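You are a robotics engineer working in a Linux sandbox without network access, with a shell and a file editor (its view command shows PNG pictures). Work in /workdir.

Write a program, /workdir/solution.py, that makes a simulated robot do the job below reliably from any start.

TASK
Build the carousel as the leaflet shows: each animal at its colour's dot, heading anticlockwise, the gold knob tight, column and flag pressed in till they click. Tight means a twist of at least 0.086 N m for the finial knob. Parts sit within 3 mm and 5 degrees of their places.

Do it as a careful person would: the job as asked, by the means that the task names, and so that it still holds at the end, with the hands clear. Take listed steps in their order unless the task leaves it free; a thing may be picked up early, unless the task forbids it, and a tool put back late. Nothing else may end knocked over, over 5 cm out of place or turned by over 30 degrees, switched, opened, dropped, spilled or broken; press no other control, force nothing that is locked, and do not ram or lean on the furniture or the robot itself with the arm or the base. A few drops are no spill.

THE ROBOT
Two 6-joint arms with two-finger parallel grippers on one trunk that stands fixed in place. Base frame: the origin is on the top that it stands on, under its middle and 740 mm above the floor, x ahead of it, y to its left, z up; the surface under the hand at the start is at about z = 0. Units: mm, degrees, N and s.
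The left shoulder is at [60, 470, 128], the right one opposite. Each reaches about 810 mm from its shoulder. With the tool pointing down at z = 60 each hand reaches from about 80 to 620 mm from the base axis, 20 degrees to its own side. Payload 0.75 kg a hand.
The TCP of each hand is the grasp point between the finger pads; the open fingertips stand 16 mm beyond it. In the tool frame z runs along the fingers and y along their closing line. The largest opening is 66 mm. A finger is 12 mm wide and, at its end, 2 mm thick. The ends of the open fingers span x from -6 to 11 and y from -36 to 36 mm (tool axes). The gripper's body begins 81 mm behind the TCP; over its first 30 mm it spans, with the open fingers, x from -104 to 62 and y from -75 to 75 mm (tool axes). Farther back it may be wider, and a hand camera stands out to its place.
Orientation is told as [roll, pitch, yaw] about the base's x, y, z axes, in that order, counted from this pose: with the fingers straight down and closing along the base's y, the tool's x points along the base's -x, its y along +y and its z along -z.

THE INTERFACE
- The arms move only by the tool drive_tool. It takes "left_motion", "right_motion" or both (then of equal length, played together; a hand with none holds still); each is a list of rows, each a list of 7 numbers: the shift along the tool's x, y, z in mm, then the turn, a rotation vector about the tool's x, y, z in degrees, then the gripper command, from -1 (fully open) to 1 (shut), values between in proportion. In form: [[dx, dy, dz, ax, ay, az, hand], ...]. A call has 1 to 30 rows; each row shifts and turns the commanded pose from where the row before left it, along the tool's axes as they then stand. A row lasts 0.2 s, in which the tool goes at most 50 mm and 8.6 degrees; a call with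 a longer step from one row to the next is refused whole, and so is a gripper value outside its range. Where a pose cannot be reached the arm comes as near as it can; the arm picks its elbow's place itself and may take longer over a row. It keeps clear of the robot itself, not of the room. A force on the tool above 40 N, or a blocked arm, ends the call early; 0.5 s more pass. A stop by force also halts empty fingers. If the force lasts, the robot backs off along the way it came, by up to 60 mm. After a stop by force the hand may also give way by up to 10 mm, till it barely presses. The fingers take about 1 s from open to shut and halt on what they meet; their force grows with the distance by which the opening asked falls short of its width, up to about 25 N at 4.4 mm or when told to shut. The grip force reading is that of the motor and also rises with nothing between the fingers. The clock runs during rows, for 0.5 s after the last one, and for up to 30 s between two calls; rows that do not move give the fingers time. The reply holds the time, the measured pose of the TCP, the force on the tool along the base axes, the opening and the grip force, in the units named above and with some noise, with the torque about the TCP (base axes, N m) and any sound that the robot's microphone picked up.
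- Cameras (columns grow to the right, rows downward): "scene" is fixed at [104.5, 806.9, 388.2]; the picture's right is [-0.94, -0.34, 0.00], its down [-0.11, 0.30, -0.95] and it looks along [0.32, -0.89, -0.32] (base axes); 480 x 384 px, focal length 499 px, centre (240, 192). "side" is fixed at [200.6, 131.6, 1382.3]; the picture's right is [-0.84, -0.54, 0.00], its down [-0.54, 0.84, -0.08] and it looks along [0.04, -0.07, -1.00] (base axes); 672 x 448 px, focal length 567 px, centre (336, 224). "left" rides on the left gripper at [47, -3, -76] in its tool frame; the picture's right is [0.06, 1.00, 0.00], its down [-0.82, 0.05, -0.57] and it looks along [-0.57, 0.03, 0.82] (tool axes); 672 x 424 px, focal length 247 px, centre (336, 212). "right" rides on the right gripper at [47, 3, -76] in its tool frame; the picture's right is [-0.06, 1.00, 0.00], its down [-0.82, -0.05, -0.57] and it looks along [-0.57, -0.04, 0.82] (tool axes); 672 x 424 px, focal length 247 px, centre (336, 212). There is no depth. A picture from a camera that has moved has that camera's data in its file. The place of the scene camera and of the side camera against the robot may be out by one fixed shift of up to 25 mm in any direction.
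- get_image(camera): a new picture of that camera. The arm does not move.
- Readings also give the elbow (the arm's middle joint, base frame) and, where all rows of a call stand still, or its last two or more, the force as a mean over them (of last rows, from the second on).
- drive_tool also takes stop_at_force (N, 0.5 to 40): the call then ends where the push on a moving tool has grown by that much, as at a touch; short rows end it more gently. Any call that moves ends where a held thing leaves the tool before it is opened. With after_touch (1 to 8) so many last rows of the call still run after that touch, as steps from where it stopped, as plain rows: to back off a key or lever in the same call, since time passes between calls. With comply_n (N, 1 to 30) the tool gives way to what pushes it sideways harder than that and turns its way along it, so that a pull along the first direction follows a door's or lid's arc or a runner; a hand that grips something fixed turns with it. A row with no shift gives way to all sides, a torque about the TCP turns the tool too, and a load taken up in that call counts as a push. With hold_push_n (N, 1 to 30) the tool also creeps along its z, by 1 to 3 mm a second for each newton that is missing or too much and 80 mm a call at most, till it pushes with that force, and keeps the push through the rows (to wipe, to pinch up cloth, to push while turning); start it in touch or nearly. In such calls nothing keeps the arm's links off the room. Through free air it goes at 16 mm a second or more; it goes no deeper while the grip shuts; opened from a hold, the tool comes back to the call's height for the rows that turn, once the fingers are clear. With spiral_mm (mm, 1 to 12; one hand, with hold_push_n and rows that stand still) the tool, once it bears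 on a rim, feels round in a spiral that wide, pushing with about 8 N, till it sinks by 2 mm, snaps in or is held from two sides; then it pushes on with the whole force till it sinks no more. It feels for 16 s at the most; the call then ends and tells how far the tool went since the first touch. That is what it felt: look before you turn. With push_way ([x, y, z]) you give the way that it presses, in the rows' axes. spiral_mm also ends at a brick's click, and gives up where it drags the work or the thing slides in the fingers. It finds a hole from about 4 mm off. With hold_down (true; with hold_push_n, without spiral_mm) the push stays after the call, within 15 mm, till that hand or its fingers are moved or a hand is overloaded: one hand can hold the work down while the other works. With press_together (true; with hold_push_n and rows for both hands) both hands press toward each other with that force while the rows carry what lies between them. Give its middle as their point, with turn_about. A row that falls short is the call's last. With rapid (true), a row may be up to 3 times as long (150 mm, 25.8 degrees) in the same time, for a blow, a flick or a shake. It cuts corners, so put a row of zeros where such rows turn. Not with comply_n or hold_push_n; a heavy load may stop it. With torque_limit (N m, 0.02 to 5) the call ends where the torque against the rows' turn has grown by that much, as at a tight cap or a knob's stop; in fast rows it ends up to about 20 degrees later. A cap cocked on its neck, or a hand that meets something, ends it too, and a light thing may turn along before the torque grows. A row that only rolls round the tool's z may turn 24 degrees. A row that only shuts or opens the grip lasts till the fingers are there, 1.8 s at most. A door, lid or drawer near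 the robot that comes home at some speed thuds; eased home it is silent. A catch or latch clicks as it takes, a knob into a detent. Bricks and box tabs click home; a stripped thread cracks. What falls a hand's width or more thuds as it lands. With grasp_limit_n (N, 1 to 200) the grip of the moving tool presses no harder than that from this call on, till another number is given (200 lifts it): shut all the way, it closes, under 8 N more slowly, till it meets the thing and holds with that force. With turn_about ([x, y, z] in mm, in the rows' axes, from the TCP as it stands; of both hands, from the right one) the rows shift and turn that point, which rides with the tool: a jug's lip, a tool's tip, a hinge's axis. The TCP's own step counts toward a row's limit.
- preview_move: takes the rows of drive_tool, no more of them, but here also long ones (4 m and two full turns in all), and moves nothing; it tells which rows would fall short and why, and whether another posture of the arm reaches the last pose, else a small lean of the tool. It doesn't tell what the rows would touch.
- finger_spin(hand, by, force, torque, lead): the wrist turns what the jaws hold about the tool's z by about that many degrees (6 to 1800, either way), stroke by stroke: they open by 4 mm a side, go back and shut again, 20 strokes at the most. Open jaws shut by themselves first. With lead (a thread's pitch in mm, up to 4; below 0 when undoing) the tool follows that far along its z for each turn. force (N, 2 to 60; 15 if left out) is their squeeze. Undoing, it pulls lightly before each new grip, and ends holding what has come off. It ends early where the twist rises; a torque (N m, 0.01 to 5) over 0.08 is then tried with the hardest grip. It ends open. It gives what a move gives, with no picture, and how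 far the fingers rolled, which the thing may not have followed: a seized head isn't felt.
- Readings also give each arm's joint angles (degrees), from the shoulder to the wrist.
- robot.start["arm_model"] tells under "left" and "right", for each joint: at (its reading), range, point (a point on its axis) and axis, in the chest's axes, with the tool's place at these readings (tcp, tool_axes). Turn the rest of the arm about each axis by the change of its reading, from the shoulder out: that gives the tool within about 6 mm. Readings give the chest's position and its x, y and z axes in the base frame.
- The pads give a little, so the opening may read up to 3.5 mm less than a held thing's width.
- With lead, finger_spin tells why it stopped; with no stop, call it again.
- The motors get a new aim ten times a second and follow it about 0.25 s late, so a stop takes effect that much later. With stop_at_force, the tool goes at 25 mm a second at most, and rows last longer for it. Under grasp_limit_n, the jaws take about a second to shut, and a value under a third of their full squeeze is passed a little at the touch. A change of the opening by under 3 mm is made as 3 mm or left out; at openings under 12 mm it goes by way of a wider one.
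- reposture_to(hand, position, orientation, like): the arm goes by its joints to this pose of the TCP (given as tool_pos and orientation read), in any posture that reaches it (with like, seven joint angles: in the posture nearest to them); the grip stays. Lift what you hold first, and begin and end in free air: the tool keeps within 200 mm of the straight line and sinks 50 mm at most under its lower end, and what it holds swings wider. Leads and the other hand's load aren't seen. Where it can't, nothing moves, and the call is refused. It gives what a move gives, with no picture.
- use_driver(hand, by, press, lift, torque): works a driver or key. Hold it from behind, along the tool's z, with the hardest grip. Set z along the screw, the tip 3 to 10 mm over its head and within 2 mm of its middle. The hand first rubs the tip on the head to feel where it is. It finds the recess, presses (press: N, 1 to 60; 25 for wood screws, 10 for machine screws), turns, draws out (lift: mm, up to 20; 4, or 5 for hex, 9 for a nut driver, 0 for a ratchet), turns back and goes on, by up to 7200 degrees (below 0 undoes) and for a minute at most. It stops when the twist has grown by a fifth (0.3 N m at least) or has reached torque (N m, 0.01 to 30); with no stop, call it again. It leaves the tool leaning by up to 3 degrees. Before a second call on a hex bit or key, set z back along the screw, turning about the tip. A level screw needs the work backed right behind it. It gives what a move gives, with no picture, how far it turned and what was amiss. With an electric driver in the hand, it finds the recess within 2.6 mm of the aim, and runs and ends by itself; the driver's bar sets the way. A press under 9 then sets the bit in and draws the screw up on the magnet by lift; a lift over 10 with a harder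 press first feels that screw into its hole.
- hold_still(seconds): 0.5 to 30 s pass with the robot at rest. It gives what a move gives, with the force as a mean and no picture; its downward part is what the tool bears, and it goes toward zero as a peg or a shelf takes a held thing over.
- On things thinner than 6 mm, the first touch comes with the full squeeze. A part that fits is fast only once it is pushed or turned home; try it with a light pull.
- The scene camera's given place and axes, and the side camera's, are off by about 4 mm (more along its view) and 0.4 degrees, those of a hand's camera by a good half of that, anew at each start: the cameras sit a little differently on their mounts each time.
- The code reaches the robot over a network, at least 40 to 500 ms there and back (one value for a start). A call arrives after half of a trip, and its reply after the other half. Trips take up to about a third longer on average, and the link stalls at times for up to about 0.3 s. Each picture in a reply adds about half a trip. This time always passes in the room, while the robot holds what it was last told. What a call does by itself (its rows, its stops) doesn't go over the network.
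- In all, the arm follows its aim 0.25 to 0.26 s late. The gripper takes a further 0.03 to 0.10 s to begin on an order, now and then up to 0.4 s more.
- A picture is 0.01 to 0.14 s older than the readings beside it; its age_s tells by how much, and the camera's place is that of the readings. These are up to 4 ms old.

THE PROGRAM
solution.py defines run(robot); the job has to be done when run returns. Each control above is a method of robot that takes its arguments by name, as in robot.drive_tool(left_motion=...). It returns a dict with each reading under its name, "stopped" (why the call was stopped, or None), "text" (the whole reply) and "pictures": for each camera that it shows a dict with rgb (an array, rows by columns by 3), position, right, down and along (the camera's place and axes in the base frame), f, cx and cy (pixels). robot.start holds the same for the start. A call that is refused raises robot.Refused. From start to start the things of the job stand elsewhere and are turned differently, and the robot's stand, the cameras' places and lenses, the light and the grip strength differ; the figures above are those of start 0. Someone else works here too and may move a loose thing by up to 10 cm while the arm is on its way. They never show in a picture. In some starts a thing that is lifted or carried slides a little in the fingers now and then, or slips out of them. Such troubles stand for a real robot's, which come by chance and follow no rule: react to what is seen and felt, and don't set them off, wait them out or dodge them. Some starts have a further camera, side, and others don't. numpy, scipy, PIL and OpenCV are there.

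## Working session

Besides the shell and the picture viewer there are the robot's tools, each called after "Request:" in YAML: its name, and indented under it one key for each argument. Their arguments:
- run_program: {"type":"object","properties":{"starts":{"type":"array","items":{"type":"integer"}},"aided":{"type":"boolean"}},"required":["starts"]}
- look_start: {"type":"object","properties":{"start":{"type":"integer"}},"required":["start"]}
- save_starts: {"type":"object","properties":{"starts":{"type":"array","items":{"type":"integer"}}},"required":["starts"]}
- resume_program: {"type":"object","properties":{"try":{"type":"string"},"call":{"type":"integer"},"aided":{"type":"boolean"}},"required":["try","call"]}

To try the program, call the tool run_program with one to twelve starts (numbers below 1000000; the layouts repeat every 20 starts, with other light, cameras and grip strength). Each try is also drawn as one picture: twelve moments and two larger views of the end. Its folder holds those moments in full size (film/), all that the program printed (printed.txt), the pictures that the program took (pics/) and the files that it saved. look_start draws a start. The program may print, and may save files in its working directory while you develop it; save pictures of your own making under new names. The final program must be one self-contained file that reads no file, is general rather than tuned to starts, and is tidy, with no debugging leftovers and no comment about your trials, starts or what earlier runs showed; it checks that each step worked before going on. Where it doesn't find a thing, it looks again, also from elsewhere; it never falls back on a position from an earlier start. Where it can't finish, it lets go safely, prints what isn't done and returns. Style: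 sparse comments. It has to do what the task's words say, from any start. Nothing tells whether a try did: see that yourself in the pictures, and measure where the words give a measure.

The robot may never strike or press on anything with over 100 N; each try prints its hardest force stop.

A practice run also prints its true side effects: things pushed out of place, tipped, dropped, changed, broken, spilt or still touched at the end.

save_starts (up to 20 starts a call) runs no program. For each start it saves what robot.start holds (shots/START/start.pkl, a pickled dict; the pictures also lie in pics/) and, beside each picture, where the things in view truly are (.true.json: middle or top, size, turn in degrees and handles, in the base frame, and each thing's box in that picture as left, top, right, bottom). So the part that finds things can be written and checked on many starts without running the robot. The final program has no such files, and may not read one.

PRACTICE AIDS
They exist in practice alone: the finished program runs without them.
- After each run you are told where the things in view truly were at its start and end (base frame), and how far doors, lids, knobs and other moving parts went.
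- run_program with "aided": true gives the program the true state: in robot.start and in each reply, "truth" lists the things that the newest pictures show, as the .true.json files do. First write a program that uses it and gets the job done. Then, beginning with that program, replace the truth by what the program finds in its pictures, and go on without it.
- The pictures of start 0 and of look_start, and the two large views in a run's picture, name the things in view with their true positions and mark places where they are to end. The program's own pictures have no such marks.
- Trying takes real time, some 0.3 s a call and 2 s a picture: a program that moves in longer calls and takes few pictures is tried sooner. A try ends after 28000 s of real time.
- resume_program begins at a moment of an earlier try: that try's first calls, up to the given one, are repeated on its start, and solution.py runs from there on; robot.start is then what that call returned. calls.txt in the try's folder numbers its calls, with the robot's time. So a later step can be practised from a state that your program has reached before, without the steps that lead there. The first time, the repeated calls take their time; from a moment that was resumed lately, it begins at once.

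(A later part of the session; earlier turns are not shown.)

```bash
cd /workdir/dev; cat world.py
```

```text
from kit import *


# ---------------------------------------------------------------- estimate

def skew(v):
    return np.array([[0, -v[2], v[1]], [v[2], 0, -v[0]], [-v[1], v[0], 0]])


def twists_at(p, R):
    """Twists, taken at the base's origin, of shifts along and turns about the axes R at p."""
    return np.block([[R, skew(p) @ R], [np.zeros((3, 3)), R]])


class Belief:
    """One Gaussian over the errors of the arms, the cameras and the things' poses."""

    def __init__(self):
        self.P = np.zeros((0, 0))
        self.nodes = []

    def add(self, node, cov):
        n = len(self.P)
        node.cols = slice(n, n + len(cov))
        self.P = np.pad(self.P, (0, len(cov)))
        self.nodes.append(node)
        self.loosen(node, cov)

    def loosen(self, node, cov, keep=1.0):
        self.P[node.cols] *= keep
        self.P[:, node.cols] *= keep
        self.P[node.cols, node.cols] += cov

    def step(self, dx):
        for node in self.nodes:
            node.shift(dx[node.cols])

    def slope(self, thing, other):
        """How the thing, seen from the other, is nudged by each unknown."""
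        J = np.zeros((6, len(self.P)))
        thing.add_twists(J, 1)
        if other:
            other.add_twists(J, -1)
        J[:3] -= skew(thing.T[:3, 3]) @ J[3:]
        return J

    def doubt(self, thing, other, loose=()):
        """The covariance of the thing as seen from the other, with the play of these things added."""
        G = self.slope(thing, other)
        return G @ self.P @ G.T + sum(G[:, node.cols] @ node.play @ G[:, node.cols].T for node in loose)

    def update(self, thing, other, T, info):
        """Takes in that the thing is at T as seen from the other, with that information matrix."""
        start = other.T
        seen, total = inv(start) @ T, np.zeros(len(self.P))
        for _ in range(3):
            turn = np.kron(np.eye(2), other.T[:3, :3] @ start[:3, :3].T)
            G, L = self.slope(thing, other), turn @ info @ turn.T
            K = self.P @ G.T @ np.linalg.solve(np.eye(6) + L @ G @ self.P @ G.T, L)
            dx = K @ (between(thing.T, other.T @ seen) + G @ total) - total
            self.step(dx)
            total += dx
        self.P -= K @ G @ self.P
        self.P = (self.P + self.P.T) / 2


class Node:
    """A frame with an uncertain pose in its parent's frame."""

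    def __init__(self, belief, cov, local=None, parent=None):
        self.belief, self.parent = belief, parent
        self.local = np.eye(4) if local is None else local
        belief.add(self, cov)

    @property
    def T(self):
        return self.parent.T @ self.local if self.parent else self.local

    def shift(self, d):
        self.local = nudge(self.local, d)

    def add_twists(self, J, sign):
        if self.parent:
            self.parent.add_twists(J, sign)
        J[:, self.cols] += sign * twists_at(self.T[:3, 3], self.parent.T[:3, :3] if self.parent else np.eye(3))


class Tool:
    """A hand's true pose: its reading, put right for joint offsets, sag and the arm's seat."""

    def __init__(self, belief, chain):
        self.chain, self.x = chain, np.zeros(14)
        self.read = self.known = None
        belief.add(self, np.diag(np.r_[np.radians([2.5] * 6 + [1.0] * 5), 1.0, 1.0, 1.0] ** 2))

    def model(self, read):
        q = self.chain.joints(read)
        points, axes, _ = self.chain.frames(q)
        lever = np.cross(axes, apply(read, [-10, 0, -120]) - points)[:, 2] / 1000
        gains = np.c_[np.eye(6), np.diag(lever)[:, 1:5], np.eye(6)[1] * np.sin(q[1]) * 0.3]
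        bent = self.chain.frames(q + gains @ self.x[:11])
        T = pose(self.x[11:]) @ bent[2] @ inv(self.chain.tool(q)) @ read
        return T, np.c_[np.r_[np.cross(bent[0], bent[1]).T, bent[1].T] @ gains, np.eye(6)[:, :3]]

    def reading_for(self, T):
        read = T
        for _ in range(3):
            read = read @ inv(self.model(read)[0]) @ T
        return read

    def set(self, read):
        self.read, self.known = read, None

    @property
    def T(self):
        self.known = self.known or self.model(self.read)
        return self.known[0]

    def shift(self, d):
        self.x, self.known = self.x + d, None

    def add_twists(self, J, sign):
        self.known = self.known or self.model(self.read)
        J[:, self.cols] += sign * self.known[1]


class Thing(Node):
    def __init__(self, belief, name, kind):
        super().__init__(belief, spread(1, 1))
        self.name, self.kind, self.pieces = name, kind, kind.pieces + kind.holder
        self.found = self.missed = self.built = False
        self.play = spread(1, 1)

    def put(self, T, play, parent=None, pivot=None):
        """Sets the pose anew; play is how it may come to differ, in the parent's axes and about the pivot."""
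        self.parent, self.found = parent, True
        self.local = inv(parent.T) @ T if parent else T
        lever = np.eye(6) if pivot is None else twists_at(pivot - self.local[:3, 3], np.eye(3))
        self.play = lever @ play @ lever.T
        self.belief.loosen(self, self.play, 0)

    @property
    def middle(self):
        return apply(self.T, self.kind.middle)


# ---------------------------------------------------------------- pictures

GAMMA = 2.2


def picture_pose(picture):
    U, _, V = np.linalg.svd(np.c_[picture['right'], picture['down'], picture['along']])
    return pose(picture['position'], U @ V)


class View:
    def __init__(self, picture, node):
        self.rgb = np.asarray(picture['rgb'], np.float32)
        self.light = 255 * (self.rgb / 255) ** GAMMA
        self.soft = cv2.GaussianBlur(np.log(self.rgb + 12), (0, 0), 1.2)
        self.f, self.centre = picture['f'], np.array([picture['cx'], picture['cy']]) - 0.5
        self.corner = np.array(self.rgb.shape[1::-1]) - 1
        self.node, self.covered = node, None

    def project(self, X):
        Y = apply(inv(self.node.T), X)
        return Y[..., :2] / np.maximum(Y[..., 2:], 1) * self.f + self.centre

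    def shows(self, uv, border=4):
        return (uv > border).all(-1) & (uv < self.corner - border).all(-1)

    def cover(self, bodies):
        """Marks what these bodies take up of the picture."""
        grid = np.stack(np.meshgrid(*[np.arange(0, n + 4, 4) for n in self.corner]), -1)
        who = cast(bodies, self.node.T[:3, 3], self.rays(grid.reshape(-1, 2)))[2]
        self.covered = (who >= 0).reshape(grid.shape[:2])

    def free(self, uv):
        cell = np.clip(uv / 4 + 0.5, 0, self.corner // 4).astype(int)
        return self.shows(uv) & ~self.covered[cell[..., 1], cell[..., 0]]

    def rays(self, uv):
        return unit(np.c_[(uv - self.centre) / self.f, np.ones(len(uv))]) @ self.node.T[:3, :3].T

    def slopes(self, X, n, origin):
        """Pixels that the points move along n as their body is nudged about the origin."""
        C = self.node.T
        Y = apply(inv(C), X)
        g = np.c_[n, -(n * Y[:, :2]).sum(1) / Y[:, 2]] * (self.f / Y[:, 2:]) @ C[:3, :3].T
        return np.c_[g, np.cross(X - origin, g)]


class Prospect(View):
    """What a camera would take in from another pose."""

    def __init__(self, view, T):
        self.f, self.centre, self.corner = view.f, view.centre, view.corner
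        self.node, self.T = self, T


def sample(image, uv):
    flat = uv.reshape(-1, uv.shape[-2], 2).astype(np.float32)
    out = cv2.remap(image, flat, None, cv2.INTER_LINEAR, borderMode=cv2.BORDER_REPLICATE)
    return out.reshape(uv.shape[:-1] + (3,))


def cast(bodies, eye, D):
    """Depth, paint and number of the body that each ray meets first."""
    depth, paint, who = np.full(len(D), np.inf), np.full(len(D), ANY), np.full(len(D), -1)
    for i, (pieces, T) in enumerate(bodies):
        o, rays = apply(inv(T), eye), D @ T[:3, :3]
        m = np.array([piece.middle for piece in pieces]) - o
        near = np.maximum(m @ rays.T, 0) ** 2 > ((m * m).sum(1) - [piece.size ** 2 for piece in pieces])[:, None]
        for j in np.flatnonzero(near.any(1)):
            k = np.flatnonzero(near[j])
            t = pieces[j].hit(o, rays[k])
            nearer = t < depth[k]
            k = k[nearer]
            depth[k], who[k] = t[nearer], i
            paint[k] = pieces[j].paint_at(o + rays[k] * depth[k, None])
    return depth, paint, who


class Edges:
    """Points on those colour borders of a body that a view should show."""

    def __init__(self, view, pieces, T, others, side=1.5, gap=3.5, border=4):
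        eye = view.node.T[:3, 3]
        o = apply(inv(T), eye)
        curves = [p.curves(o, max(1.0, gap * norm(p.middle - o) / view.f)) for p in pieces if p.paint not in VAGUE]
        X, way = np.vstack([c[0] for c in curves]), np.vstack([c[1] for c in curves])
        uv = view.project(apply(T, X))
        k = view.shows(uv, border)
        X, uv = X[k], uv[k]
        W = apply(T, X)
        n = unit(view.project(apply(T, X + 0.1 * way[k])) - uv)[:, ::-1] * [-1, 1]
        across = np.array([-side, side, 0, -side - 3, side + 3])
        rays = view.rays((uv[:, None] + across[:, None] * n[:, None]).reshape(-1, 2))
        depth, paint, who = [a.reshape(-1, 5) for a in cast([(pieces, T)] + others, eye, rays)]
        nearer = np.linalg.norm(W - eye, axis=1)[:, None] - depth
        k = (who[:, :2] == 0).any(1) & (nearer[:, 2] < 2.5) & ~((who != 0) & (nearer > 4))[:, :2].any(1)
        k &= ~((paint == HAND) & (who != 0)).any(1)
        self.weights, size = contrast(paint[:, 0], paint[:, 1])
        k &= size > 0.2
        self.X, self.n, self.weights = X[k], n[k], self.weights[k] / size[k, None]

    def __len__(self):
        return len(self.X)

    def strength(self, view, uv, k, side):
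        step = sample(view.soft, uv + side * self.n[k]) - sample(view.soft, uv - side * self.n[k])
        return np.clip((step * self.weights[k]).sum(-1), -0.4, 0.7)

    def few(self, count):
        return np.linspace(0, len(self) - 1, min(count, len(self))).astype(int)

    def match(self, view, uv, span):
        """Offsets along the normals to the borders that the picture shows, and where there is one."""
        s = np.arange(-span - 3, span + 3.1, 0.5)
        line = uv[:, None] + s[:, None] * self.n[:, None]
        along = (self.n[:, ::-1] * [-1, 1])[:, None]
        C = sum(sample(view.light, line + j * along) for j in (-1, 0, 1)) / 3
        level = (np.log(255 * (C / 255) ** (1 / GAMMA) + 12) * self.weights[:, None]).sum(-1)
        step, s = level[:, 9:-3] - level[:, 3:-9], s[6:-6]
        peak = np.pad((step[:, 1:-1] >= step[:, :-2]) & (step[:, 1:-1] > step[:, 2:]), ((0, 0), (1, 1)))
        score = (peak & (step > 0.25)) * np.minimum(step, 0.7) * np.exp(-0.5 * (s / (0.8 * span)) ** 2)
        j, rows = score.argmax(1), np.arange(len(uv))
        window = C[rows[:, None], j[:, None] + np.arange(2, 11)]
        window = window - window[:, :1]
        mix = (window * window[:, -1:]).sum(-1) / np.maximum((window[:, -1:] ** 2).sum(-1), 0.01)
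        return s[j] + 2.25 - 0.5 * np.clip(mix, -0.1, 1.1).sum(1), score[rows, j] > 0


class Fit:
    """A body's pose in one view, found from a guess and its covariance."""
    FLOOR = spread(0.12, 0.08)

    def __init__(self, view, pieces, guess, doubt, others, rng):
        self.T, self.quality = guess, 0.0
        edges = Edges(view, pieces, self.T, others)
        self.count = len(edges)
        if self.count < 12:
            return
        prior = np.linalg.inv(doubt)
        self.grope(view, edges, doubt, rng)
        for i, span in enumerate((6, 5, 4, 3, 2.5, 2, 2)):
            if i in (2, 5) and apart(drawn, self.T, 0.5, 1) > 1 or i == 0:
                edges, drawn = Edges(view, pieces, self.T, others), self.T
            self.count = len(edges)
            if self.count < 12:
                return
            W = apply(self.T, edges.X)
            offset, found = edges.match(view, view.project(W), span)
            J, d = view.slopes(W, edges.n, self.T[:3, 3]), np.zeros(6)
            for scale in (span / 2, span / 4, span / 4):
                w = found / (1 + ((offset - J @ d) / scale) ** 2) ** 2 / (0.3 ** 2 * (2 + self.count / 40))
                info, pull = J.T @ (w[:, None] * J), J.T @ (w * offset)
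                d = np.linalg.solve(info + prior, pull + prior @ between(self.T, guess))
            origin, self.T = self.T, nudge(self.T, d)
        self.edges, self.good = edges, found & (abs(offset - J @ d) < 0.9)
        self.quality = self.good.mean()
        self.seen = nudge(origin, np.linalg.solve(info + 0.01 * prior, pull + 0.01 * prior @ d))
        self.info = np.linalg.solve(np.eye(6) + info @ self.FLOOR, info)

    @property
    def merit(self):
        return self.quality * self.count / (self.count + 8)

    def grope(self, view, edges, doubt, rng):
        """Tries random poses within the doubt, ever closer round the best so far."""
        k = edges.few(90)
        root, guess = np.linalg.cholesky(doubt), self.T
        arm = edges.X[k] @ guess[:3, :3].T
        blur = np.sqrt(np.mean((view.slopes(arm + guess[:3, 3], edges.n[k], guess[:3, 3]) @ root) ** 2) * 6)
        best, scale = np.zeros(6), 1.3
        while blur * scale > 1.5:
            z = best + scale * np.r_[np.zeros((1, 6)), rng.normal(size=(int(min(2500, 150 * blur * scale)), 6))]
            d = z @ root.T
            X = guess[:3, 3] + d[:, None, :3] + arm @ Rotation.from_rotvec(d[:, 3:]).as_matrix().transpose(0, 2, 1)
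            uv = view.project(X)
            score = (edges.strength(view, uv, k, np.clip(0.4 * blur * scale, 2, 3.5)) * view.shows(uv)).mean(1)
            best, scale = z[np.argmax(score - 0.003 * (z * z).sum(1))], scale * 0.45
        self.T = nudge(guess, root @ best)


def scan(view, pieces, rests, centre, reach, keep):
    """The likeliest poses within reach of a centre, for the given ways to rest."""
    hits, count = [], int(np.ceil(reach / 60))
    tile = 2 * reach / count
    shifts = np.array([(x, y, 0) for x, y in itertools.product(np.arange(-tile / 2, tile / 2, 3.5), repeat=2)])
    for ij in itertools.product(np.arange(count) - (count - 1) / 2, repeat=2):
        middle = centre + tile * np.r_[ij, 0]
        near = shifts[on_table(middle + shifts) & view.shows(view.project(middle + shifts), -40)]
        for rest in rests if len(near) else []:
            T = pose(middle) @ rest
            edges = Edges(view, pieces, T, [], side=2, gap=5, border=-120)
            if len(edges) < 10:
                continue
            k = edges.few(50)
            uv = view.project(apply(T, edges.X[k]) + near[:, None])
            free = view.free(uv)
            score = (edges.strength(view, uv, k, 2.5) * free).sum(1) / (0.5 * free.sum(1) + 0.5 * len(k) + 6)
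            for _ in range(2):
                hits.append((score.max(), pose(near[score.argmax()]) @ T))
                score[np.linalg.norm(near - near[score.argmax()], axis=1) < 25] = -1
    best = []
    for _, T in sorted(hits, key=lambda hit: -hit[0])[:200]:
        if len(best) < keep and all(apart(T, B, 12, 20) > 1 for B in best):
            best.append(T)
    return best


def on_table(X):
    return (X[..., 0] > 60) & (X[..., 0] < 500) & (abs(X[..., 1]) < 620)
```

```bash
cd /workdir/dev; cat motion.py
```

```text
from world import *


# ---------------------------------------------------------------- hands

WIDEST = 66.0
TALLEST = 175.0
WOBBLE = spread(0.25, 0.08)
JOINT_STIFFNESS = np.array([800, 250, 275, 100, 125, 10]) * 1000.0


class Trouble(Exception):
    """A step didn't go as meant."""


def hand_boxes(opening):
    """Low and high corners of boxes round the gripper in its tool frame; the fingers come first."""
    boxes = []
    for z0, z1, x, inner, outer in ((12, 16, 7, 0, 4), (6, 12, 9, 0, 6), (-6, 6, 13, 0, 11), (-20, -6, 18, 1, 16),
                                    (-36, -20, 24, 1, 20), (-72, -36, 29, 2, 24)):
        boxes += [(-x, opening / 2 + inner, z0, x, opening / 2 + outer, z1),
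                  (-x, -opening / 2 - outer, z0, x, -opening / 2 - inner, z1)]
    boxes += [(-25, -76, -100, 20, 76, -71), (-40, -32, -225, 34, 32, -100),
              (-115, -24, -138, -40, 24, -91), (20, -13, -93, 63, 13, -70)]
    return np.array(boxes, float).reshape(-1, 2, 3)


def box_points(boxes, step):
    points = []
    for lo, hi in boxes:
        ticks = [np.linspace(a, b, int((b - a) / step) + 2) for a, b in zip(lo, hi)]
        grid = np.stack(np.meshgrid(*ticks), -1).reshape(-1, 3)
        points.append(grid[((grid == lo) | (grid == hi)).any(1)])
    return np.vstack(points)


def box_distance(boxes, X):
    X = X[(abs(X - [-25, 0, -105]) < [120, 106, 150]).all(1)]
    d = abs(X[:, None] - boxes.mean(1)) - (boxes[:, 1] - boxes[:, 0]) / 2
    return (np.linalg.norm(np.maximum(d, 0), axis=-1) + np.minimum(d.max(-1), 0)).min(initial=99)


def tool_reading(reply, name):
    turn = Rotation.from_euler('xyz', reply[name + '_orientation'], degrees=True)
    return pose(reply[name + '_tool_pos'], turn.as_matrix() @ DOWN_POSE)


class Slack:
    """How far each joint rests behind its command: a bias, and friction against its last way."""

    def __init__(self):
        friction = np.radians([0.13, 0.8, 0.42, 0.1, 0.25, 0.2])
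        self.x = np.c_[np.zeros(6), friction]
        self.P = np.array([np.diag([0.005 ** 2, (0.4 * f) ** 2]) for f in friction])
        self.noise = (0.001 + 0.12 * friction) ** 2

    def lead(self, way):
        return self.x[:, 0] + way * self.x[:, 1]

    def forget(self, deg):
        self.P[:, 0, 0] += np.radians(deg) ** 2

    def learn(self, way, lag, moved):
        for j in np.flatnonzero(abs(way) > 0.9):
            h = np.array([1, way[j]])
            miss = lag[j] - h @ self.x[j]
            self.P[j] += np.diag([0.5, 0.1]) * self.noise[j]
            if moved[j] * way[j] > 0.001 or miss * way[j] > 0:
                gain = self.P[j] @ h / (h @ self.P[j] @ h + self.noise[j])
                self.x[j] += gain * miss
                self.P[j] -= np.outer(gain, h @ self.P[j])
        self.x[:, 1] = np.clip(self.x[:, 1], 0.0005, 0.04)


class Hand:
    def __init__(self, rig, name):
        start = rig.robot.start
        self.rig, self.name = rig, name
        self.chain = Chain(start['arm_model'][name], np.array(start['chest position']))
        self.side = np.sign(self.chain.shoulder[1])
        self.tool = Tool(rig.belief, self.chain)
        self.tool.set(tool_reading(start, name))
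        self.frame = Node(rig.belief, WOBBLE, None, self.tool)
        self.mount = inv(self.tool.read) @ picture_pose(start['pictures'][name])
        self.camera = Node(rig.belief, spread(2.5, 0.3), self.mount, self.frame)
        self.slack = Slack()
        self.command, self.jaws, self.held, self.grip = self.tool.read, -1.0, None, None
        self.note(start)

    def note(self, reply):
        self.reads(tool_reading(reply, self.name))
        self.opening = reply[self.name + '_opening']
        self.force = np.array(reply[self.name + '_contact_force'])
        self.posture = {'position': list(reply[self.name + '_tool_pos']),
                        'orientation': list(reply[self.name + '_orientation']),
                        'like': list(reply[self.name + '_joint angles'])}

    def reads(self, T):
        """What the arm's model misses is drawn afresh as the arm moves."""
        keep = 0.98 * np.exp(-apart(self.tool.read, T, 60, 15))
        self.frame.local = blend(np.eye(4), self.frame.local, keep)
        self.rig.belief.loosen(self.frame, WOBBLE * (1 - keep ** 2), keep)
        self.tool.set(T)

    @property
    def T(self):
        return self.frame.T

    @property
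    def q(self):
        return self.chain.joints(self.tool.read)

    @staticmethod
    @functools.lru_cache(20)
    def boxes(opening):
        return [block(*box.T.ravel(), HAND) for box in hand_boxes(opening)]

    def joints_for(self, T):
        return self.chain.joints(self.tool.reading_for(T @ inv(self.frame.local)))

    def room(self, T):
        """Degrees to spare in the joints with the tool at T."""
        rough = self.chain.room(self.chain.joints(T))
        return self.chain.room(self.joints_for(T)) if rough > -16 else rough

    def drive(self, commands, rest=0, **options):
        """Plays commanded poses, one a row where they are close enough; False if it was cut short."""
        poses, last = [], self.command
        for T in commands:
            n = int(np.ceil(max(apart(last, T, 45, 8), 1)))
            poses += [blend(last, T, (i + 1) / n) for i in range(n)]
            last = T
        poses += [last] * rest
        for i in range(0, len(poses), 30):
            steps = [inv(A) @ B for A, B in zip([self.command] + poses[i:], poses[i:i + 30])]
            rows = [[float(v) for v in (*D[:3, 3], *np.degrees(rotvec(D[:3, :3])), self.jaws)] for D in steps]
            reply = self.rig.call('drive_tool', **{self.name + '_motion': rows}, **options)
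            self.command = poses[i:i + 30][-1]
            cut = reply['stopped'] or 'out of reach' in reply['text']
            if 'now the measured one' in reply['text']:
                self.command = self.tool.read
            elif cut:
                self.stay()
            self.check_load(reply['text'])
            if cut:
                self.slack.forget(0.4)
                return False
        return True

    def check_load(self, text):
        if self.held and ('left the tool' in text or self.opening < 3):
            part, self.held = self.held, None
            part.put(part.T, part.play)
            part.found = part.missed = False
            raise Trouble(f'the {part.name} slipped out')

    def stay(self):
        """Makes the present pose the commanded one."""
        self.command = self.tool.read
        self.rig.call('reposture_to', hand=self.name, **self.posture)

    def jacobian(self, point):
        """How each joint shifts a point that rides with the tool, and turns the tool."""
        points, axes, _ = self.chain.frames(self.q)
        return np.r_[np.cross(axes, point - points).T, axes.T]

    def follow(self, path, rest=1, free=True, **options):
        """Goes through joint poses, with each joint's command leading by its friction."""
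        trail, way, commands = [self.q], np.zeros(6), []
        for q in path:
            way = np.clip(way + (q - trail[-1]) / np.radians([0.03, 0.05, 0.05, 0.08, 0.08, 0.15]), -1, 1)
            commands.append(self.chain.tool(q + self.slack.lead(way)))
            trail.append(q)
        done = self.drive(commands, rest, **options)
        if done and free:
            self.slack.learn(way, self.chain.joints(self.command) - self.q, self.q - trail[0])
        return done

    def line(self, T, step=12.0, **options):
        start = self.T
        n = int(np.ceil(max(apart(start, T, step, 5), 1)))
        return self.follow([self.joints_for(blend(start, T, (i + 1) / n)) for i in range(n)], **options)

    def miss(self, T, point=(0, 0, 0)):
        return apply(T, point) - apply(self.T, point)

    def settle(self, T, point=(0, 0, 0), within=0.5, height=1.5, tries=5):
        """Brings the tool to T till that point of its frame is close enough to its place."""
        for _ in range(tries):
            miss = self.miss(T, point)
            if norm(miss[:2]) < within and abs(miss[2]) < height and norm(between(self.T, T)[3:]) < 0.012:
                return True
            if not self.line(T):
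                return False
        return norm(self.miss(T, point)) < 2 * (within + height)

    def open(self, width):
        self.jaws = float(np.clip(1 - 2 * width / WIDEST, -1, 1))
        self.drive([], 1, grasp_limit_n=200)

    def shut(self, force=200):
        self.jaws = 1.0
        self.drive([], 1, grasp_limit_n=force)

    def travel(self, T, opening=None, margin=10.0):
        """Goes to T round whatever is in the way; False where no way is found or it is cut short."""
        route = Space(self).route(self.q, self.joints_for(T), max(opening or 0, self.opening), margin)
        if route is None:
            return False
        if opening is not None:
            self.jaws = float(np.clip(1 - 2 * opening / WIDEST, -1, 1))
        path = []
        for a, b in zip(route, route[1:]):
            n = int(np.ceil(1.4 * strides(self.chain, a, b, 34 if self.held else 42, 7.5))) + 1
            s = (np.arange(n) + 1) / n
            path += [a + (b - a) * share for share in s * s * (3 - 2 * s)]
        return self.follow(path, rest=2)


def strides(chain, a, b, mm, deg):
    way = [chain.tool(a + (b - a) * s) for s in np.linspace(0, 1, 4)]
    return sum(apart(A, B, mm, deg) for A, B in zip(way, way[1:]))


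def post(at, radius, height):
    return np.array([[*(polar(radius, a) + at), z] for a in range(0, 360, 20) for z in range(0, height, 20)])


class Space:
    """What a hand has to keep clear of."""
    CORNERS = np.array(list(itertools.product((0, 1), repeat=3)))

    def __init__(self, hand, skip=(), alone=False):
        self.hand, rig = hand, hand.rig
        things = [t for t in rig.things if (t.found or t.missed) and t is not hand.held and t not in skip]
        self.points = np.vstack([apply(t.T, t.kind.cloud) for t in things] + [rig.fixtures])
        other = rig.other(hand)
        away = UP * 2000 * alone
        joints = other.chain.frames(other.q)[0] + away
        self.partner = apply(other.T, box_points(hand_boxes(other.opening), 25)) + away
        self.partner_links = np.linspace(joints[2], joints[3], 10)
        self.add_partner([])

    def add_partner(self, clouds):
        self.partner = np.vstack([self.partner, *clouds])
        self.tree = cKDTree(np.vstack([self.points, self.partner]))

    def gap(self, T, opening, load=None):
        """The least distance from the arm, with the tool at T, and from its load to anything else."""
        boxes, into, chain = hand_boxes(opening), inv(T), self.hand.chain
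        corners = apply(T, boxes[:, self.CORNERS, range(3)].reshape(-1, 3))
        joints = chain.frames(chain.joints(T))[0]
        links = np.vstack([np.linspace(joints[2], joints[3], 10), np.linspace(joints[1], joints[2], 8)[5:]])
        gaps = [box_distance(boxes, apply(into, self.points)),
                corners[:, 2].min() - self.hand.rig.floor + 6,
                (self.hand.rig.back + 0.55 * corners[:, 2] - corners[:, 0]).min() * 0.85,
                box_distance(boxes, apply(into, self.partner)) - 14,
                np.linalg.norm(corners[:, None] - self.partner_links, axis=-1).min() - 60,
                self.tree.query(links, distance_upper_bound=90)[0].min() - 45,
                np.linalg.norm(links[:, None] - self.partner_links, axis=-1).min() - 105]
        if load is not None:
            X = apply(T, load)
            gaps += [self.tree.query(X, distance_upper_bound=30)[0].min() - 1.5, X[:, 2].min() - 16]
        return min(gaps + [30])

    def route(self, start, goal, opening, margin):
        """Joint poses from start to goal between which the way is clear, from a growing roadmap."""
        hand, chain, rng = self.hand, self.hand.chain, self.hand.rig.rng
        load = apply(hand.held.local, hand.held.kind.cloud[::3]) if hand.held else None

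        def gap(q):
            return self.gap(hand.tool.model(chain.tool(q))[0], opening, load)

        ends = [(chain.tool(q)[:3, 3], min(gap(q), margin) - 1.5) for q in (start, goal)]

        def free(q):
            p = chain.tool(q)[:3, 3]
            return gap(q) >= min([margin + 6] + [g + 0.12 * norm(p - e) for e, g in ends])

        def clear(a, b):
            shares = np.linspace(0, 1, int(strides(chain, a, b, 12, 6)) + 3)[1:-1]
            return all(free(a + (b - a) * s) for s in rng.permutation(shares))

        def moved(q, by):
            T = chain.tool(q)
            for lean in (0, 10, 20, 30):
                swing = rot(np.radians(lean) * np.r_[np.sin(q[0]), -np.cos(q[0]), 0])
                there = chain.joints(pose(T[:3, 3] + by, swing @ T[:3, :3]))
                if chain.room(there) > 0:
                    return there

        nodes, known = [start, goal], {}
        for wave in range(9):
            marks = np.array([np.r_[chain.tool(q)[:3, 3], 200 * q[3:]] for q in nodes])
            cost = np.linalg.norm(marks[:, None] - marks, axis=-1) + 60
            while True:
                for (i, j), good in known.items():
                    cost[i, j] = cost[j, i] = cost[i, j] if good else 0
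                before, way = dijkstra(cost, indices=1, return_predecessors=True)[1], [0]
                if before[0] < 0:
                    break
                while way[-1] != 1:
                    way.append(before[way[-1]])
                for leg in zip(way, way[1:]):
                    known[leg] = leg in known or clear(nodes[leg[0]], nodes[leg[1]])
                    if not known[leg]:
                        break
                else:
                    return [nodes[i] for i in way]
            fresh = [moved(start + (goal - start) * rng.uniform(0.2, 0.8), rng.normal(size=3) * 50 + UP * 90)]
            for q in (start, goal):
                back = -chain.tool(q)[:3, 2] * rng.uniform(20, 120)
                fresh += [moved(q, UP * (45, 100, 160, 20)[wave % 4] + rng.normal(size=3) * 4 * wave),
                          moved(q, back + rng.normal(size=3) * 10 * wave + UP * 20)]
            nodes += [q for q in fresh if q is not None and free(q)]


class Rig:
    """The robot, and what it believes about itself and the things."""

    def __init__(self, robot):
        self.robot, self.belief, self.rng = robot, Belief(), np.random.default_rng(0)
        self.left, self.right = Hand(self, 'left'), Hand(self, 'right')
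        self.hands = self.left, self.right
        self.fixtures = np.vstack([post((0, 0), 55, 500)] + [post(h.chain.shoulder[:2], 70, 150) for h in self.hands])
        self.things, self.parts, self.clicks, self.votes = [], [], 0, np.zeros(4)
        self.back, self.floor, self.lens = 415.0, TALLEST, {}
        self.plinth = self.canopy = self.stock = None

    def other(self, hand):
        return self.right if hand is self.left else self.left

    def call(self, control, **arguments):
        try:
            reply = getattr(self.robot, control)(**arguments)
        except self.robot.Refused as refusal:
            raise Trouble(f'{control} was refused: {refusal}')
        heard = ' '.join(line for line in reply['text'].splitlines() if line.startswith('heard'))
        self.clicks += 'snap' in heard or 'click' in heard
        for hand in self.hands:
            if hand.name + '_tool_pos' in reply:
                hand.note(reply)
        return reply

    def view(self, hand):
        picture = self.call('get_image', camera=hand.name)['pictures'][hand.name]
        hand.reads(picture_pose(picture) @ inv(hand.mount))
        self.lens[hand.name] = View(picture, hand.camera)
        return self.lens[hand.name]

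    def screens(self, thing, but=None):
        """Whatever may hide a thing or stand behind it."""
        return ([(t.pieces, t.T) for t in self.things if t.found and t is not thing]
                + [(hand.boxes(round(hand.opening)), hand.T) for hand in self.hands if hand is not but])
```

```bash
cd /workdir/dev; cat sight.py plan.py
```

```text
from motion import *


# ---------------------------------------------------------------- looking

STANDING = spread([2.5, 2.5, 0.3], [0.3, 0.3, 2.5])
LYING = spread([2.5, 2.5, 1.5], 3)
MOVED = spread([40, 40, 2.0], [0.3, 0.3, 20])
FALLEN = spread([40, 40, 6.0], [8, 8, 20])
GRIPPED = spread([2.0, 0.5, 2.0], [1.2, 4.0, 1.2])
SEATED = spread([0.3, 0.3, 1.0], [0.7, 0.7, 0.8])
PEG_TURNS = np.arange(-45, 45, 1.0)


def in_sight(view, X, bodies, spare=0.0):
    eye = view.node.T[:3, 3]
    depth = cast(bodies, eye, unit(X - eye).reshape(-1, 3))[0].reshape(X.shape[:-1])
    return view.shows(view.project(X)) & (depth > np.linalg.norm(X - eye, axis=-1) - spare)


def miscount(view, T, bodies):
    """By how many stripes a pole at T has to be shifted along itself for its first and last stripe to be right."""
    front = 5.2 * unit(apply(inv(T), view.node.T[:3, 3]) * [1, 1, 0])
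    X = apply(T, STRIPES[:, None] * UP + front)
    shade, shown = sample(view.soft, view.project(X)[None])[0], in_sight(view, X, bodies)
    redness = shade[:, 0] - shade[:, 1]
    red, white = shown & (redness > max(0.45, 0.6 * np.median(redness[2:5]))), shown & (redness < 0.28)
    return int(red[6] or white[1]) - int(red[0] or white[5])


def fitted(rig, view, thing, guess, doubt):
    others = rig.screens(thing)
    fit = Fit(view, thing.pieces, guess, doubt, others, rig.rng)
    fit.slip = miscount(view, fit.T, others + [(thing.pieces, fit.T)]) if thing.kind is POLE and fit.quality else 0
    fit.quality *= not fit.slip
    return fit


def see(rig, view, thing, *carriers):
    """Fits a thing near where it is believed to be and takes that in; None if too little of it would show."""
    belief, camera, loose = rig.belief, view.node, (thing, *carriers)
    doubt = belief.doubt(thing, camera, loose)
    fit = fitted(rig, view, thing, thing.T, doubt)
    if fit.count < 25:
        return None
    for twin in () if thing.built else thing.kind.twins:
        turned = fitted(rig, view, thing, fit.T @ twin, doubt)
        if turned.merit > max(fit.merit + 0.1, 0.5):
            thing.local, fit = thing.local @ twin, turned
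    if fit.quality < 0.45:
        return False
    away = between(thing.T, fit.seen)
    fit.shock = away @ np.linalg.solve(np.eye(6) + fit.info @ belief.doubt(thing, camera), fit.info @ away)
    for node in loose if fit.shock > 40 else ():
        belief.loosen(node, node.play)
    belief.update(thing, camera, fit.seen, fit.info)
    return True


def see_slid(rig, view, part):
    """Looks for a held part that has slid or swung in the fingers."""
    held = part.local
    for slide in (0, -12, 12):
        part.local = held @ pose(UP * slide)
        rig.belief.loosen(part, 6 * part.play, 0)
        if see(rig, view, part):
            return True
    part.local = held
    return False


def spot(rig, view, thing, regions, play, least=0.45):
    """Searches regions (rests, centre, reach) for a thing and takes in the best match, if that is good enough."""
    belief, camera, kind = rig.belief, view.node, thing.kind
    eye, before = camera.T[:3, 3], (thing.T, thing.play, thing.parent)
    thing.found = False
    view.cover(rig.screens(thing))

    def trial(T):
        thing.put(T, play)
        ray, pinned = unit(thing.middle - eye), np.zeros((6, 6))
        pinned[:3, :3], pinned[5, 5] = (np.eye(3) - np.outer(ray, ray)) / 3 ** 2, np.radians(0.5 * kind.step) ** -2
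        fit = fitted(rig, view, thing, T, np.linalg.inv(np.linalg.inv(belief.doubt(thing, camera)) + pinned))
        taken = any(norm(apply(fit.T, kind.middle) - t.middle) < 18 for t in rig.things if t.found and t is not thing)
        return fit.merit * (not taken) * (fit.count >= 20), T, fit

    def restriped(T, slip):
        shift, ray = T[:3, 2] * slip * (STRIPES[1] - STRIPES[0]), apply(T, kind.middle) - eye
        return pose(shift - ray * shift[2] / ray[2]) @ T

    trials = [trial(T) for region in regions for T in scan(view, thing.pieces, *region, 6)]
    trials += [trial(restriped(T, fit.slip)) for _, T, fit in trials if fit.slip]
    if trials:
        trials += [trial(max(trials, key=lambda t: t[0])[1] @ twin) for twin in kind.twins]
        merit, T, fit = max(trials, key=lambda t: t[0])
        if merit > least:
            thing.put(T, play)
            belief.update(thing, camera, fit.seen, fit.info)
            return True
    thing.put(*before)
    thing.found = False
    return False


def orient(rig, view, plinth):
    """Turns the plinth's estimate by the quarter turns that the dots' colours call for."""
    spots = apply(plinth.T, [[[*polar(76, 90 * k + side), DECK] for side in (0, -20, 20)] for k in range(4)])
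    shown = in_sight(view, spots, rig.screens(plinth)).all(1)
    shades = sample(view.soft, view.project(spots))
    steps, due = shades[:, 0] - shades[:, 1:].mean(1), SHADES[list(DOTS)] - SHADES[WOOD]
    rig.votes += [np.linalg.norm(steps - np.roll(due, k, 0), axis=1) @ shown for k in range(4)]
    turns = int(rig.votes.argmin())
    plinth.local, rig.votes = plinth.local @ pose(R=rz(90 * turns)), np.roll(rig.votes, -turns)


def peg_marks(rig, view, column, T):
    """For each of the peg's possible turns from T, how clearly the picture shows its three upright edges."""
    eye = apply(inv(T), view.node.T[:3, 3])
    facing, around = np.degrees(np.arctan2(eye[1], eye[0])), np.arange(-135, 136.0)
    X = apply(T, [[[*polar(15, facing + a), z] for z in range(2, 15)] for a in around])
    uv, shown = view.project(X), in_sight(view, X, rig.screens(column) + [(COLUMN.pieces[1:], T)], 1)
    across = 0.9 * unit(uv[:, -1:] - uv[:, :1])[..., ::-1] * [-1, 1]
    shade = cv2.GaussianBlur(np.log(view.rgb + 12), (0, 0), 0.5)
    steps = sample(shade, uv + across) - sample(shade, uv - across)
    size = [norm(np.median(step[k], 0)) if k.sum() > 3 else 0 for step, k in zip(steps, shown)]
    near = wrap(PEG_TURNS + 45 - facing, 90)
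    corners = [np.tanh(np.interp(near + a, around, size) / full) for a, full in ((0, 0.2), (-90, 0.3), (90, 0.3))]
    return 2 * corners[0] * np.cos(np.radians(2 * near)) + corners[1] + corners[2]


def aim(hand, target, heading, down, far, high=14):
    """The tool pose from which the camera sees the target that many degrees off its axis, away from the fingers."""
    along = (leaning([0, 0, 0], heading, 0) @ hand.mount)[:3, 2]
    T = leaning([0, 0, 0], heading, np.degrees(np.arcsin(-along[2])) - down + high)
    eye = target - far * np.r_[polar(np.cos(np.radians(down)), heading), -np.sin(np.radians(down))]
    return pose(eye - (T @ hand.camera.local)[:3, 3]) @ T


def bearing(hand, point):
    d = point - hand.chain.shoulder
    return np.degrees(np.arctan2(d[1], d[0]))


def park(hand):
    T = leaning([215, 330 * hand.side, 270], -40 * hand.side, 10)
    if apart(hand.T, T, 30, 15) > 1 and not hand.travel(T, None if hand.held else WIDEST):
        raise Trouble(f'the {hand.name} arm finds no way out')


def overlook(hand, point, turn, down, far, high=14):
    """Takes the camera to about that view of a point, or to the nearest that it can."""
    space, tries = Space(hand), 0
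    for swing, lower, farther in sorted(itertools.product((0, -15, 15, -30, 30), (0, -10, 10, -20), (0, 30, 60, 100)),
                                        key=lambda way: abs(way[0]) / 15 + abs(way[1]) / 10 + way[2] / 30):
        T = aim(hand, point, bearing(hand, point) + hand.side * turn + swing, down + lower, far + farther, high)
        if tries < 3 and hand.room(T) > 3 and space.gap(T, WIDEST) > 15:
            tries += 1
            if hand.travel(T, WIDEST, 15):
                return True
    return False
from sight import *


# ---------------------------------------------------------------- planning

LIFT = 35.0
TAKING, LEAVING = 18.0, 8.0
NO_MOVE = np.inf, None, None, None


def standoff(kind, grip):
    """How far the tool has to stay back from a grip for the part to be clear of the fingers."""
    X = apply(inv(grip.T), kind.cloud)
    return max(35.0, 26 - X[abs(X[:, 0]) < 25, 2].min())


class Planner:
    """Chooses the hand and the grip that take a part from one pose to another."""

    def __init__(self, rig, part):
        self.rig, self.part, self.kind, self.known = rig, part, part.kind, {}
        self.spaces = {hand: Space(hand, [part], alone=True) for hand in rig.hands}

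    def remembered(self, key, T, reckon):
        key = (*key, *np.rint(T[:3] * [50, 50, 50, 1]).ravel())
            self.known[key] = reckon()

    def posture(self, hand, T, rise):
        def reckon():
            q = hand.chain.joints(T)
            room = min(hand.room(T), hand.room(above(T, rise))) if hand.chain.room(q) > -8 else -1
            return max(0, 25 - room) / 15 + abs(q[3]) + abs(q[5]) / 2 if room > 0 else np.inf

        return self.remembered((hand.name, rise), T, reckon)

    def crowding(self, hand, grip, T, rise, spare):
        def reckon():
            back = standoff(self.kind, grip)
            stations = [(behind(T, back * share), grip.width + spare) for share in (0, 0.3, 0.6, 1)]
            gap = min(self.spaces[hand].gap(*station) for station in stations + [(above(T, rise), grip.width)])
            return max(0, 12 - gap) ** 2 / 25 if gap > 1 and hand.room(behind(T, back)) > 0 else np.inf

        return self.remembered((hand.name, rise, spare, grip.width), T, reckon)

    def leaving(self, hand, grip, goals, final):
        """The cheapest (cost, pose) of such goals, for a part that is held so."""
        rise, best = self.kind.depth + self.kind.rise if final else LIFT, (np.inf, None)
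        bounds = [(cost + self.posture(hand, goal @ grip.T, rise), goal) for cost, goal in goals]
        for bound, goal in sorted(bounds, key=lambda option: option[0]):
            if bound >= best[0]:
                break
            cost = bound + self.crowding(hand, grip, goal @ grip.T, rise, LEAVING)
            best = (cost, goal) if cost < best[0] else best
        return best

    def moves(self, starts, goals, final):
        """The cheapest (cost, hand, grip, goal) from each start; None stands for the part as it is held."""
        kind, part, found = self.kind, self.part, []
        leaving = functools.cache(lambda hand, grip: self.leaving(hand, grip, goals, final))
        for start in starts:
            if start is None:
                options = [(0, hand, Grip(inv(part.local), hand.grip.width, 0, hand.grip.final))
                           for hand in self.rig.hands if hand.held is part]
            else:
                ways = kind.upright_grips if tilt_of(start) < 45 else kind.side_grips
                options = [(grip.cost + self.posture(hand, start @ grip.T, LIFT), hand, grip)
                           for hand in self.rig.hands for grip in ways if grip.final or not final]
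            best = NO_MOVE
            for bound, hand, grip in sorted(options, key=lambda option: option[0]):
                if bound < best[0] and (grip.final or not final):
                    cost = bound + (0 if start is None else self.crowding(hand, grip, start @ grip.T, LIFT, TAKING))
                    more, goal = leaving(hand, grip) if cost < best[0] else (np.inf, None)
                    best = (cost + more, hand, grip, goal) if cost + more < best[0] else best
            found.append(best)
        return found

    def rests(self, lying):
        """Poses in which the part could be left on bare places of the table."""
        kind, rig = self.kind, self.rig
        shapes = [pose(R=rz(yaw)) for yaw in range(0, 360, 30)] * kind.stands + kind.lying()[::2] * lying
        spots = np.array([(x, y, 0) for x in range(130, int(rig.back) - 25, 15) for y in range(-300, 301, 15)], float)
        room = np.minimum(cKDTree(rig.stock).query(spots[:, :2])[0] - 70,
                          cKDTree(self.spaces[rig.left].points[:, :2]).query(spots[:, :2])[0])
        chosen = []
        for k in np.argsort(-room):
            if len(chosen) < 5 and all(norm(spots[k] - spots[c]) > 45 for c in chosen):
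                chosen.append(k)
        return [pose(spots[k]) @ T for T in shapes for k in chosen
                if room[k] > np.linalg.norm(apply(T, kind.hull)[:, :2], axis=1).max() + 5]

    def next_move(self, start, seats):
        """(hand, grip, goal, whether that is a seat), by way of as few rests on the table as will do."""
        goals, final = [(0, seat) for seat in seats], True
        rests = self.rests(start is None or tilt_of(start) > 45)
        for _ in range(4):
            _, hand, grip, goal = self.moves([start], goals, final)[0]
            if hand:
                return hand, grip, goal, final
            costs = [move[0] for move in self.moves(rests, goals, final)]
            goals, final = [(cost, rest) for cost, rest in zip(costs, rests) if cost < np.inf], False
            rests = [rest for cost, rest in zip(costs, rests) if cost == np.inf]
        raise Trouble(f'neither hand can bring the {self.part.name} to its place')
```

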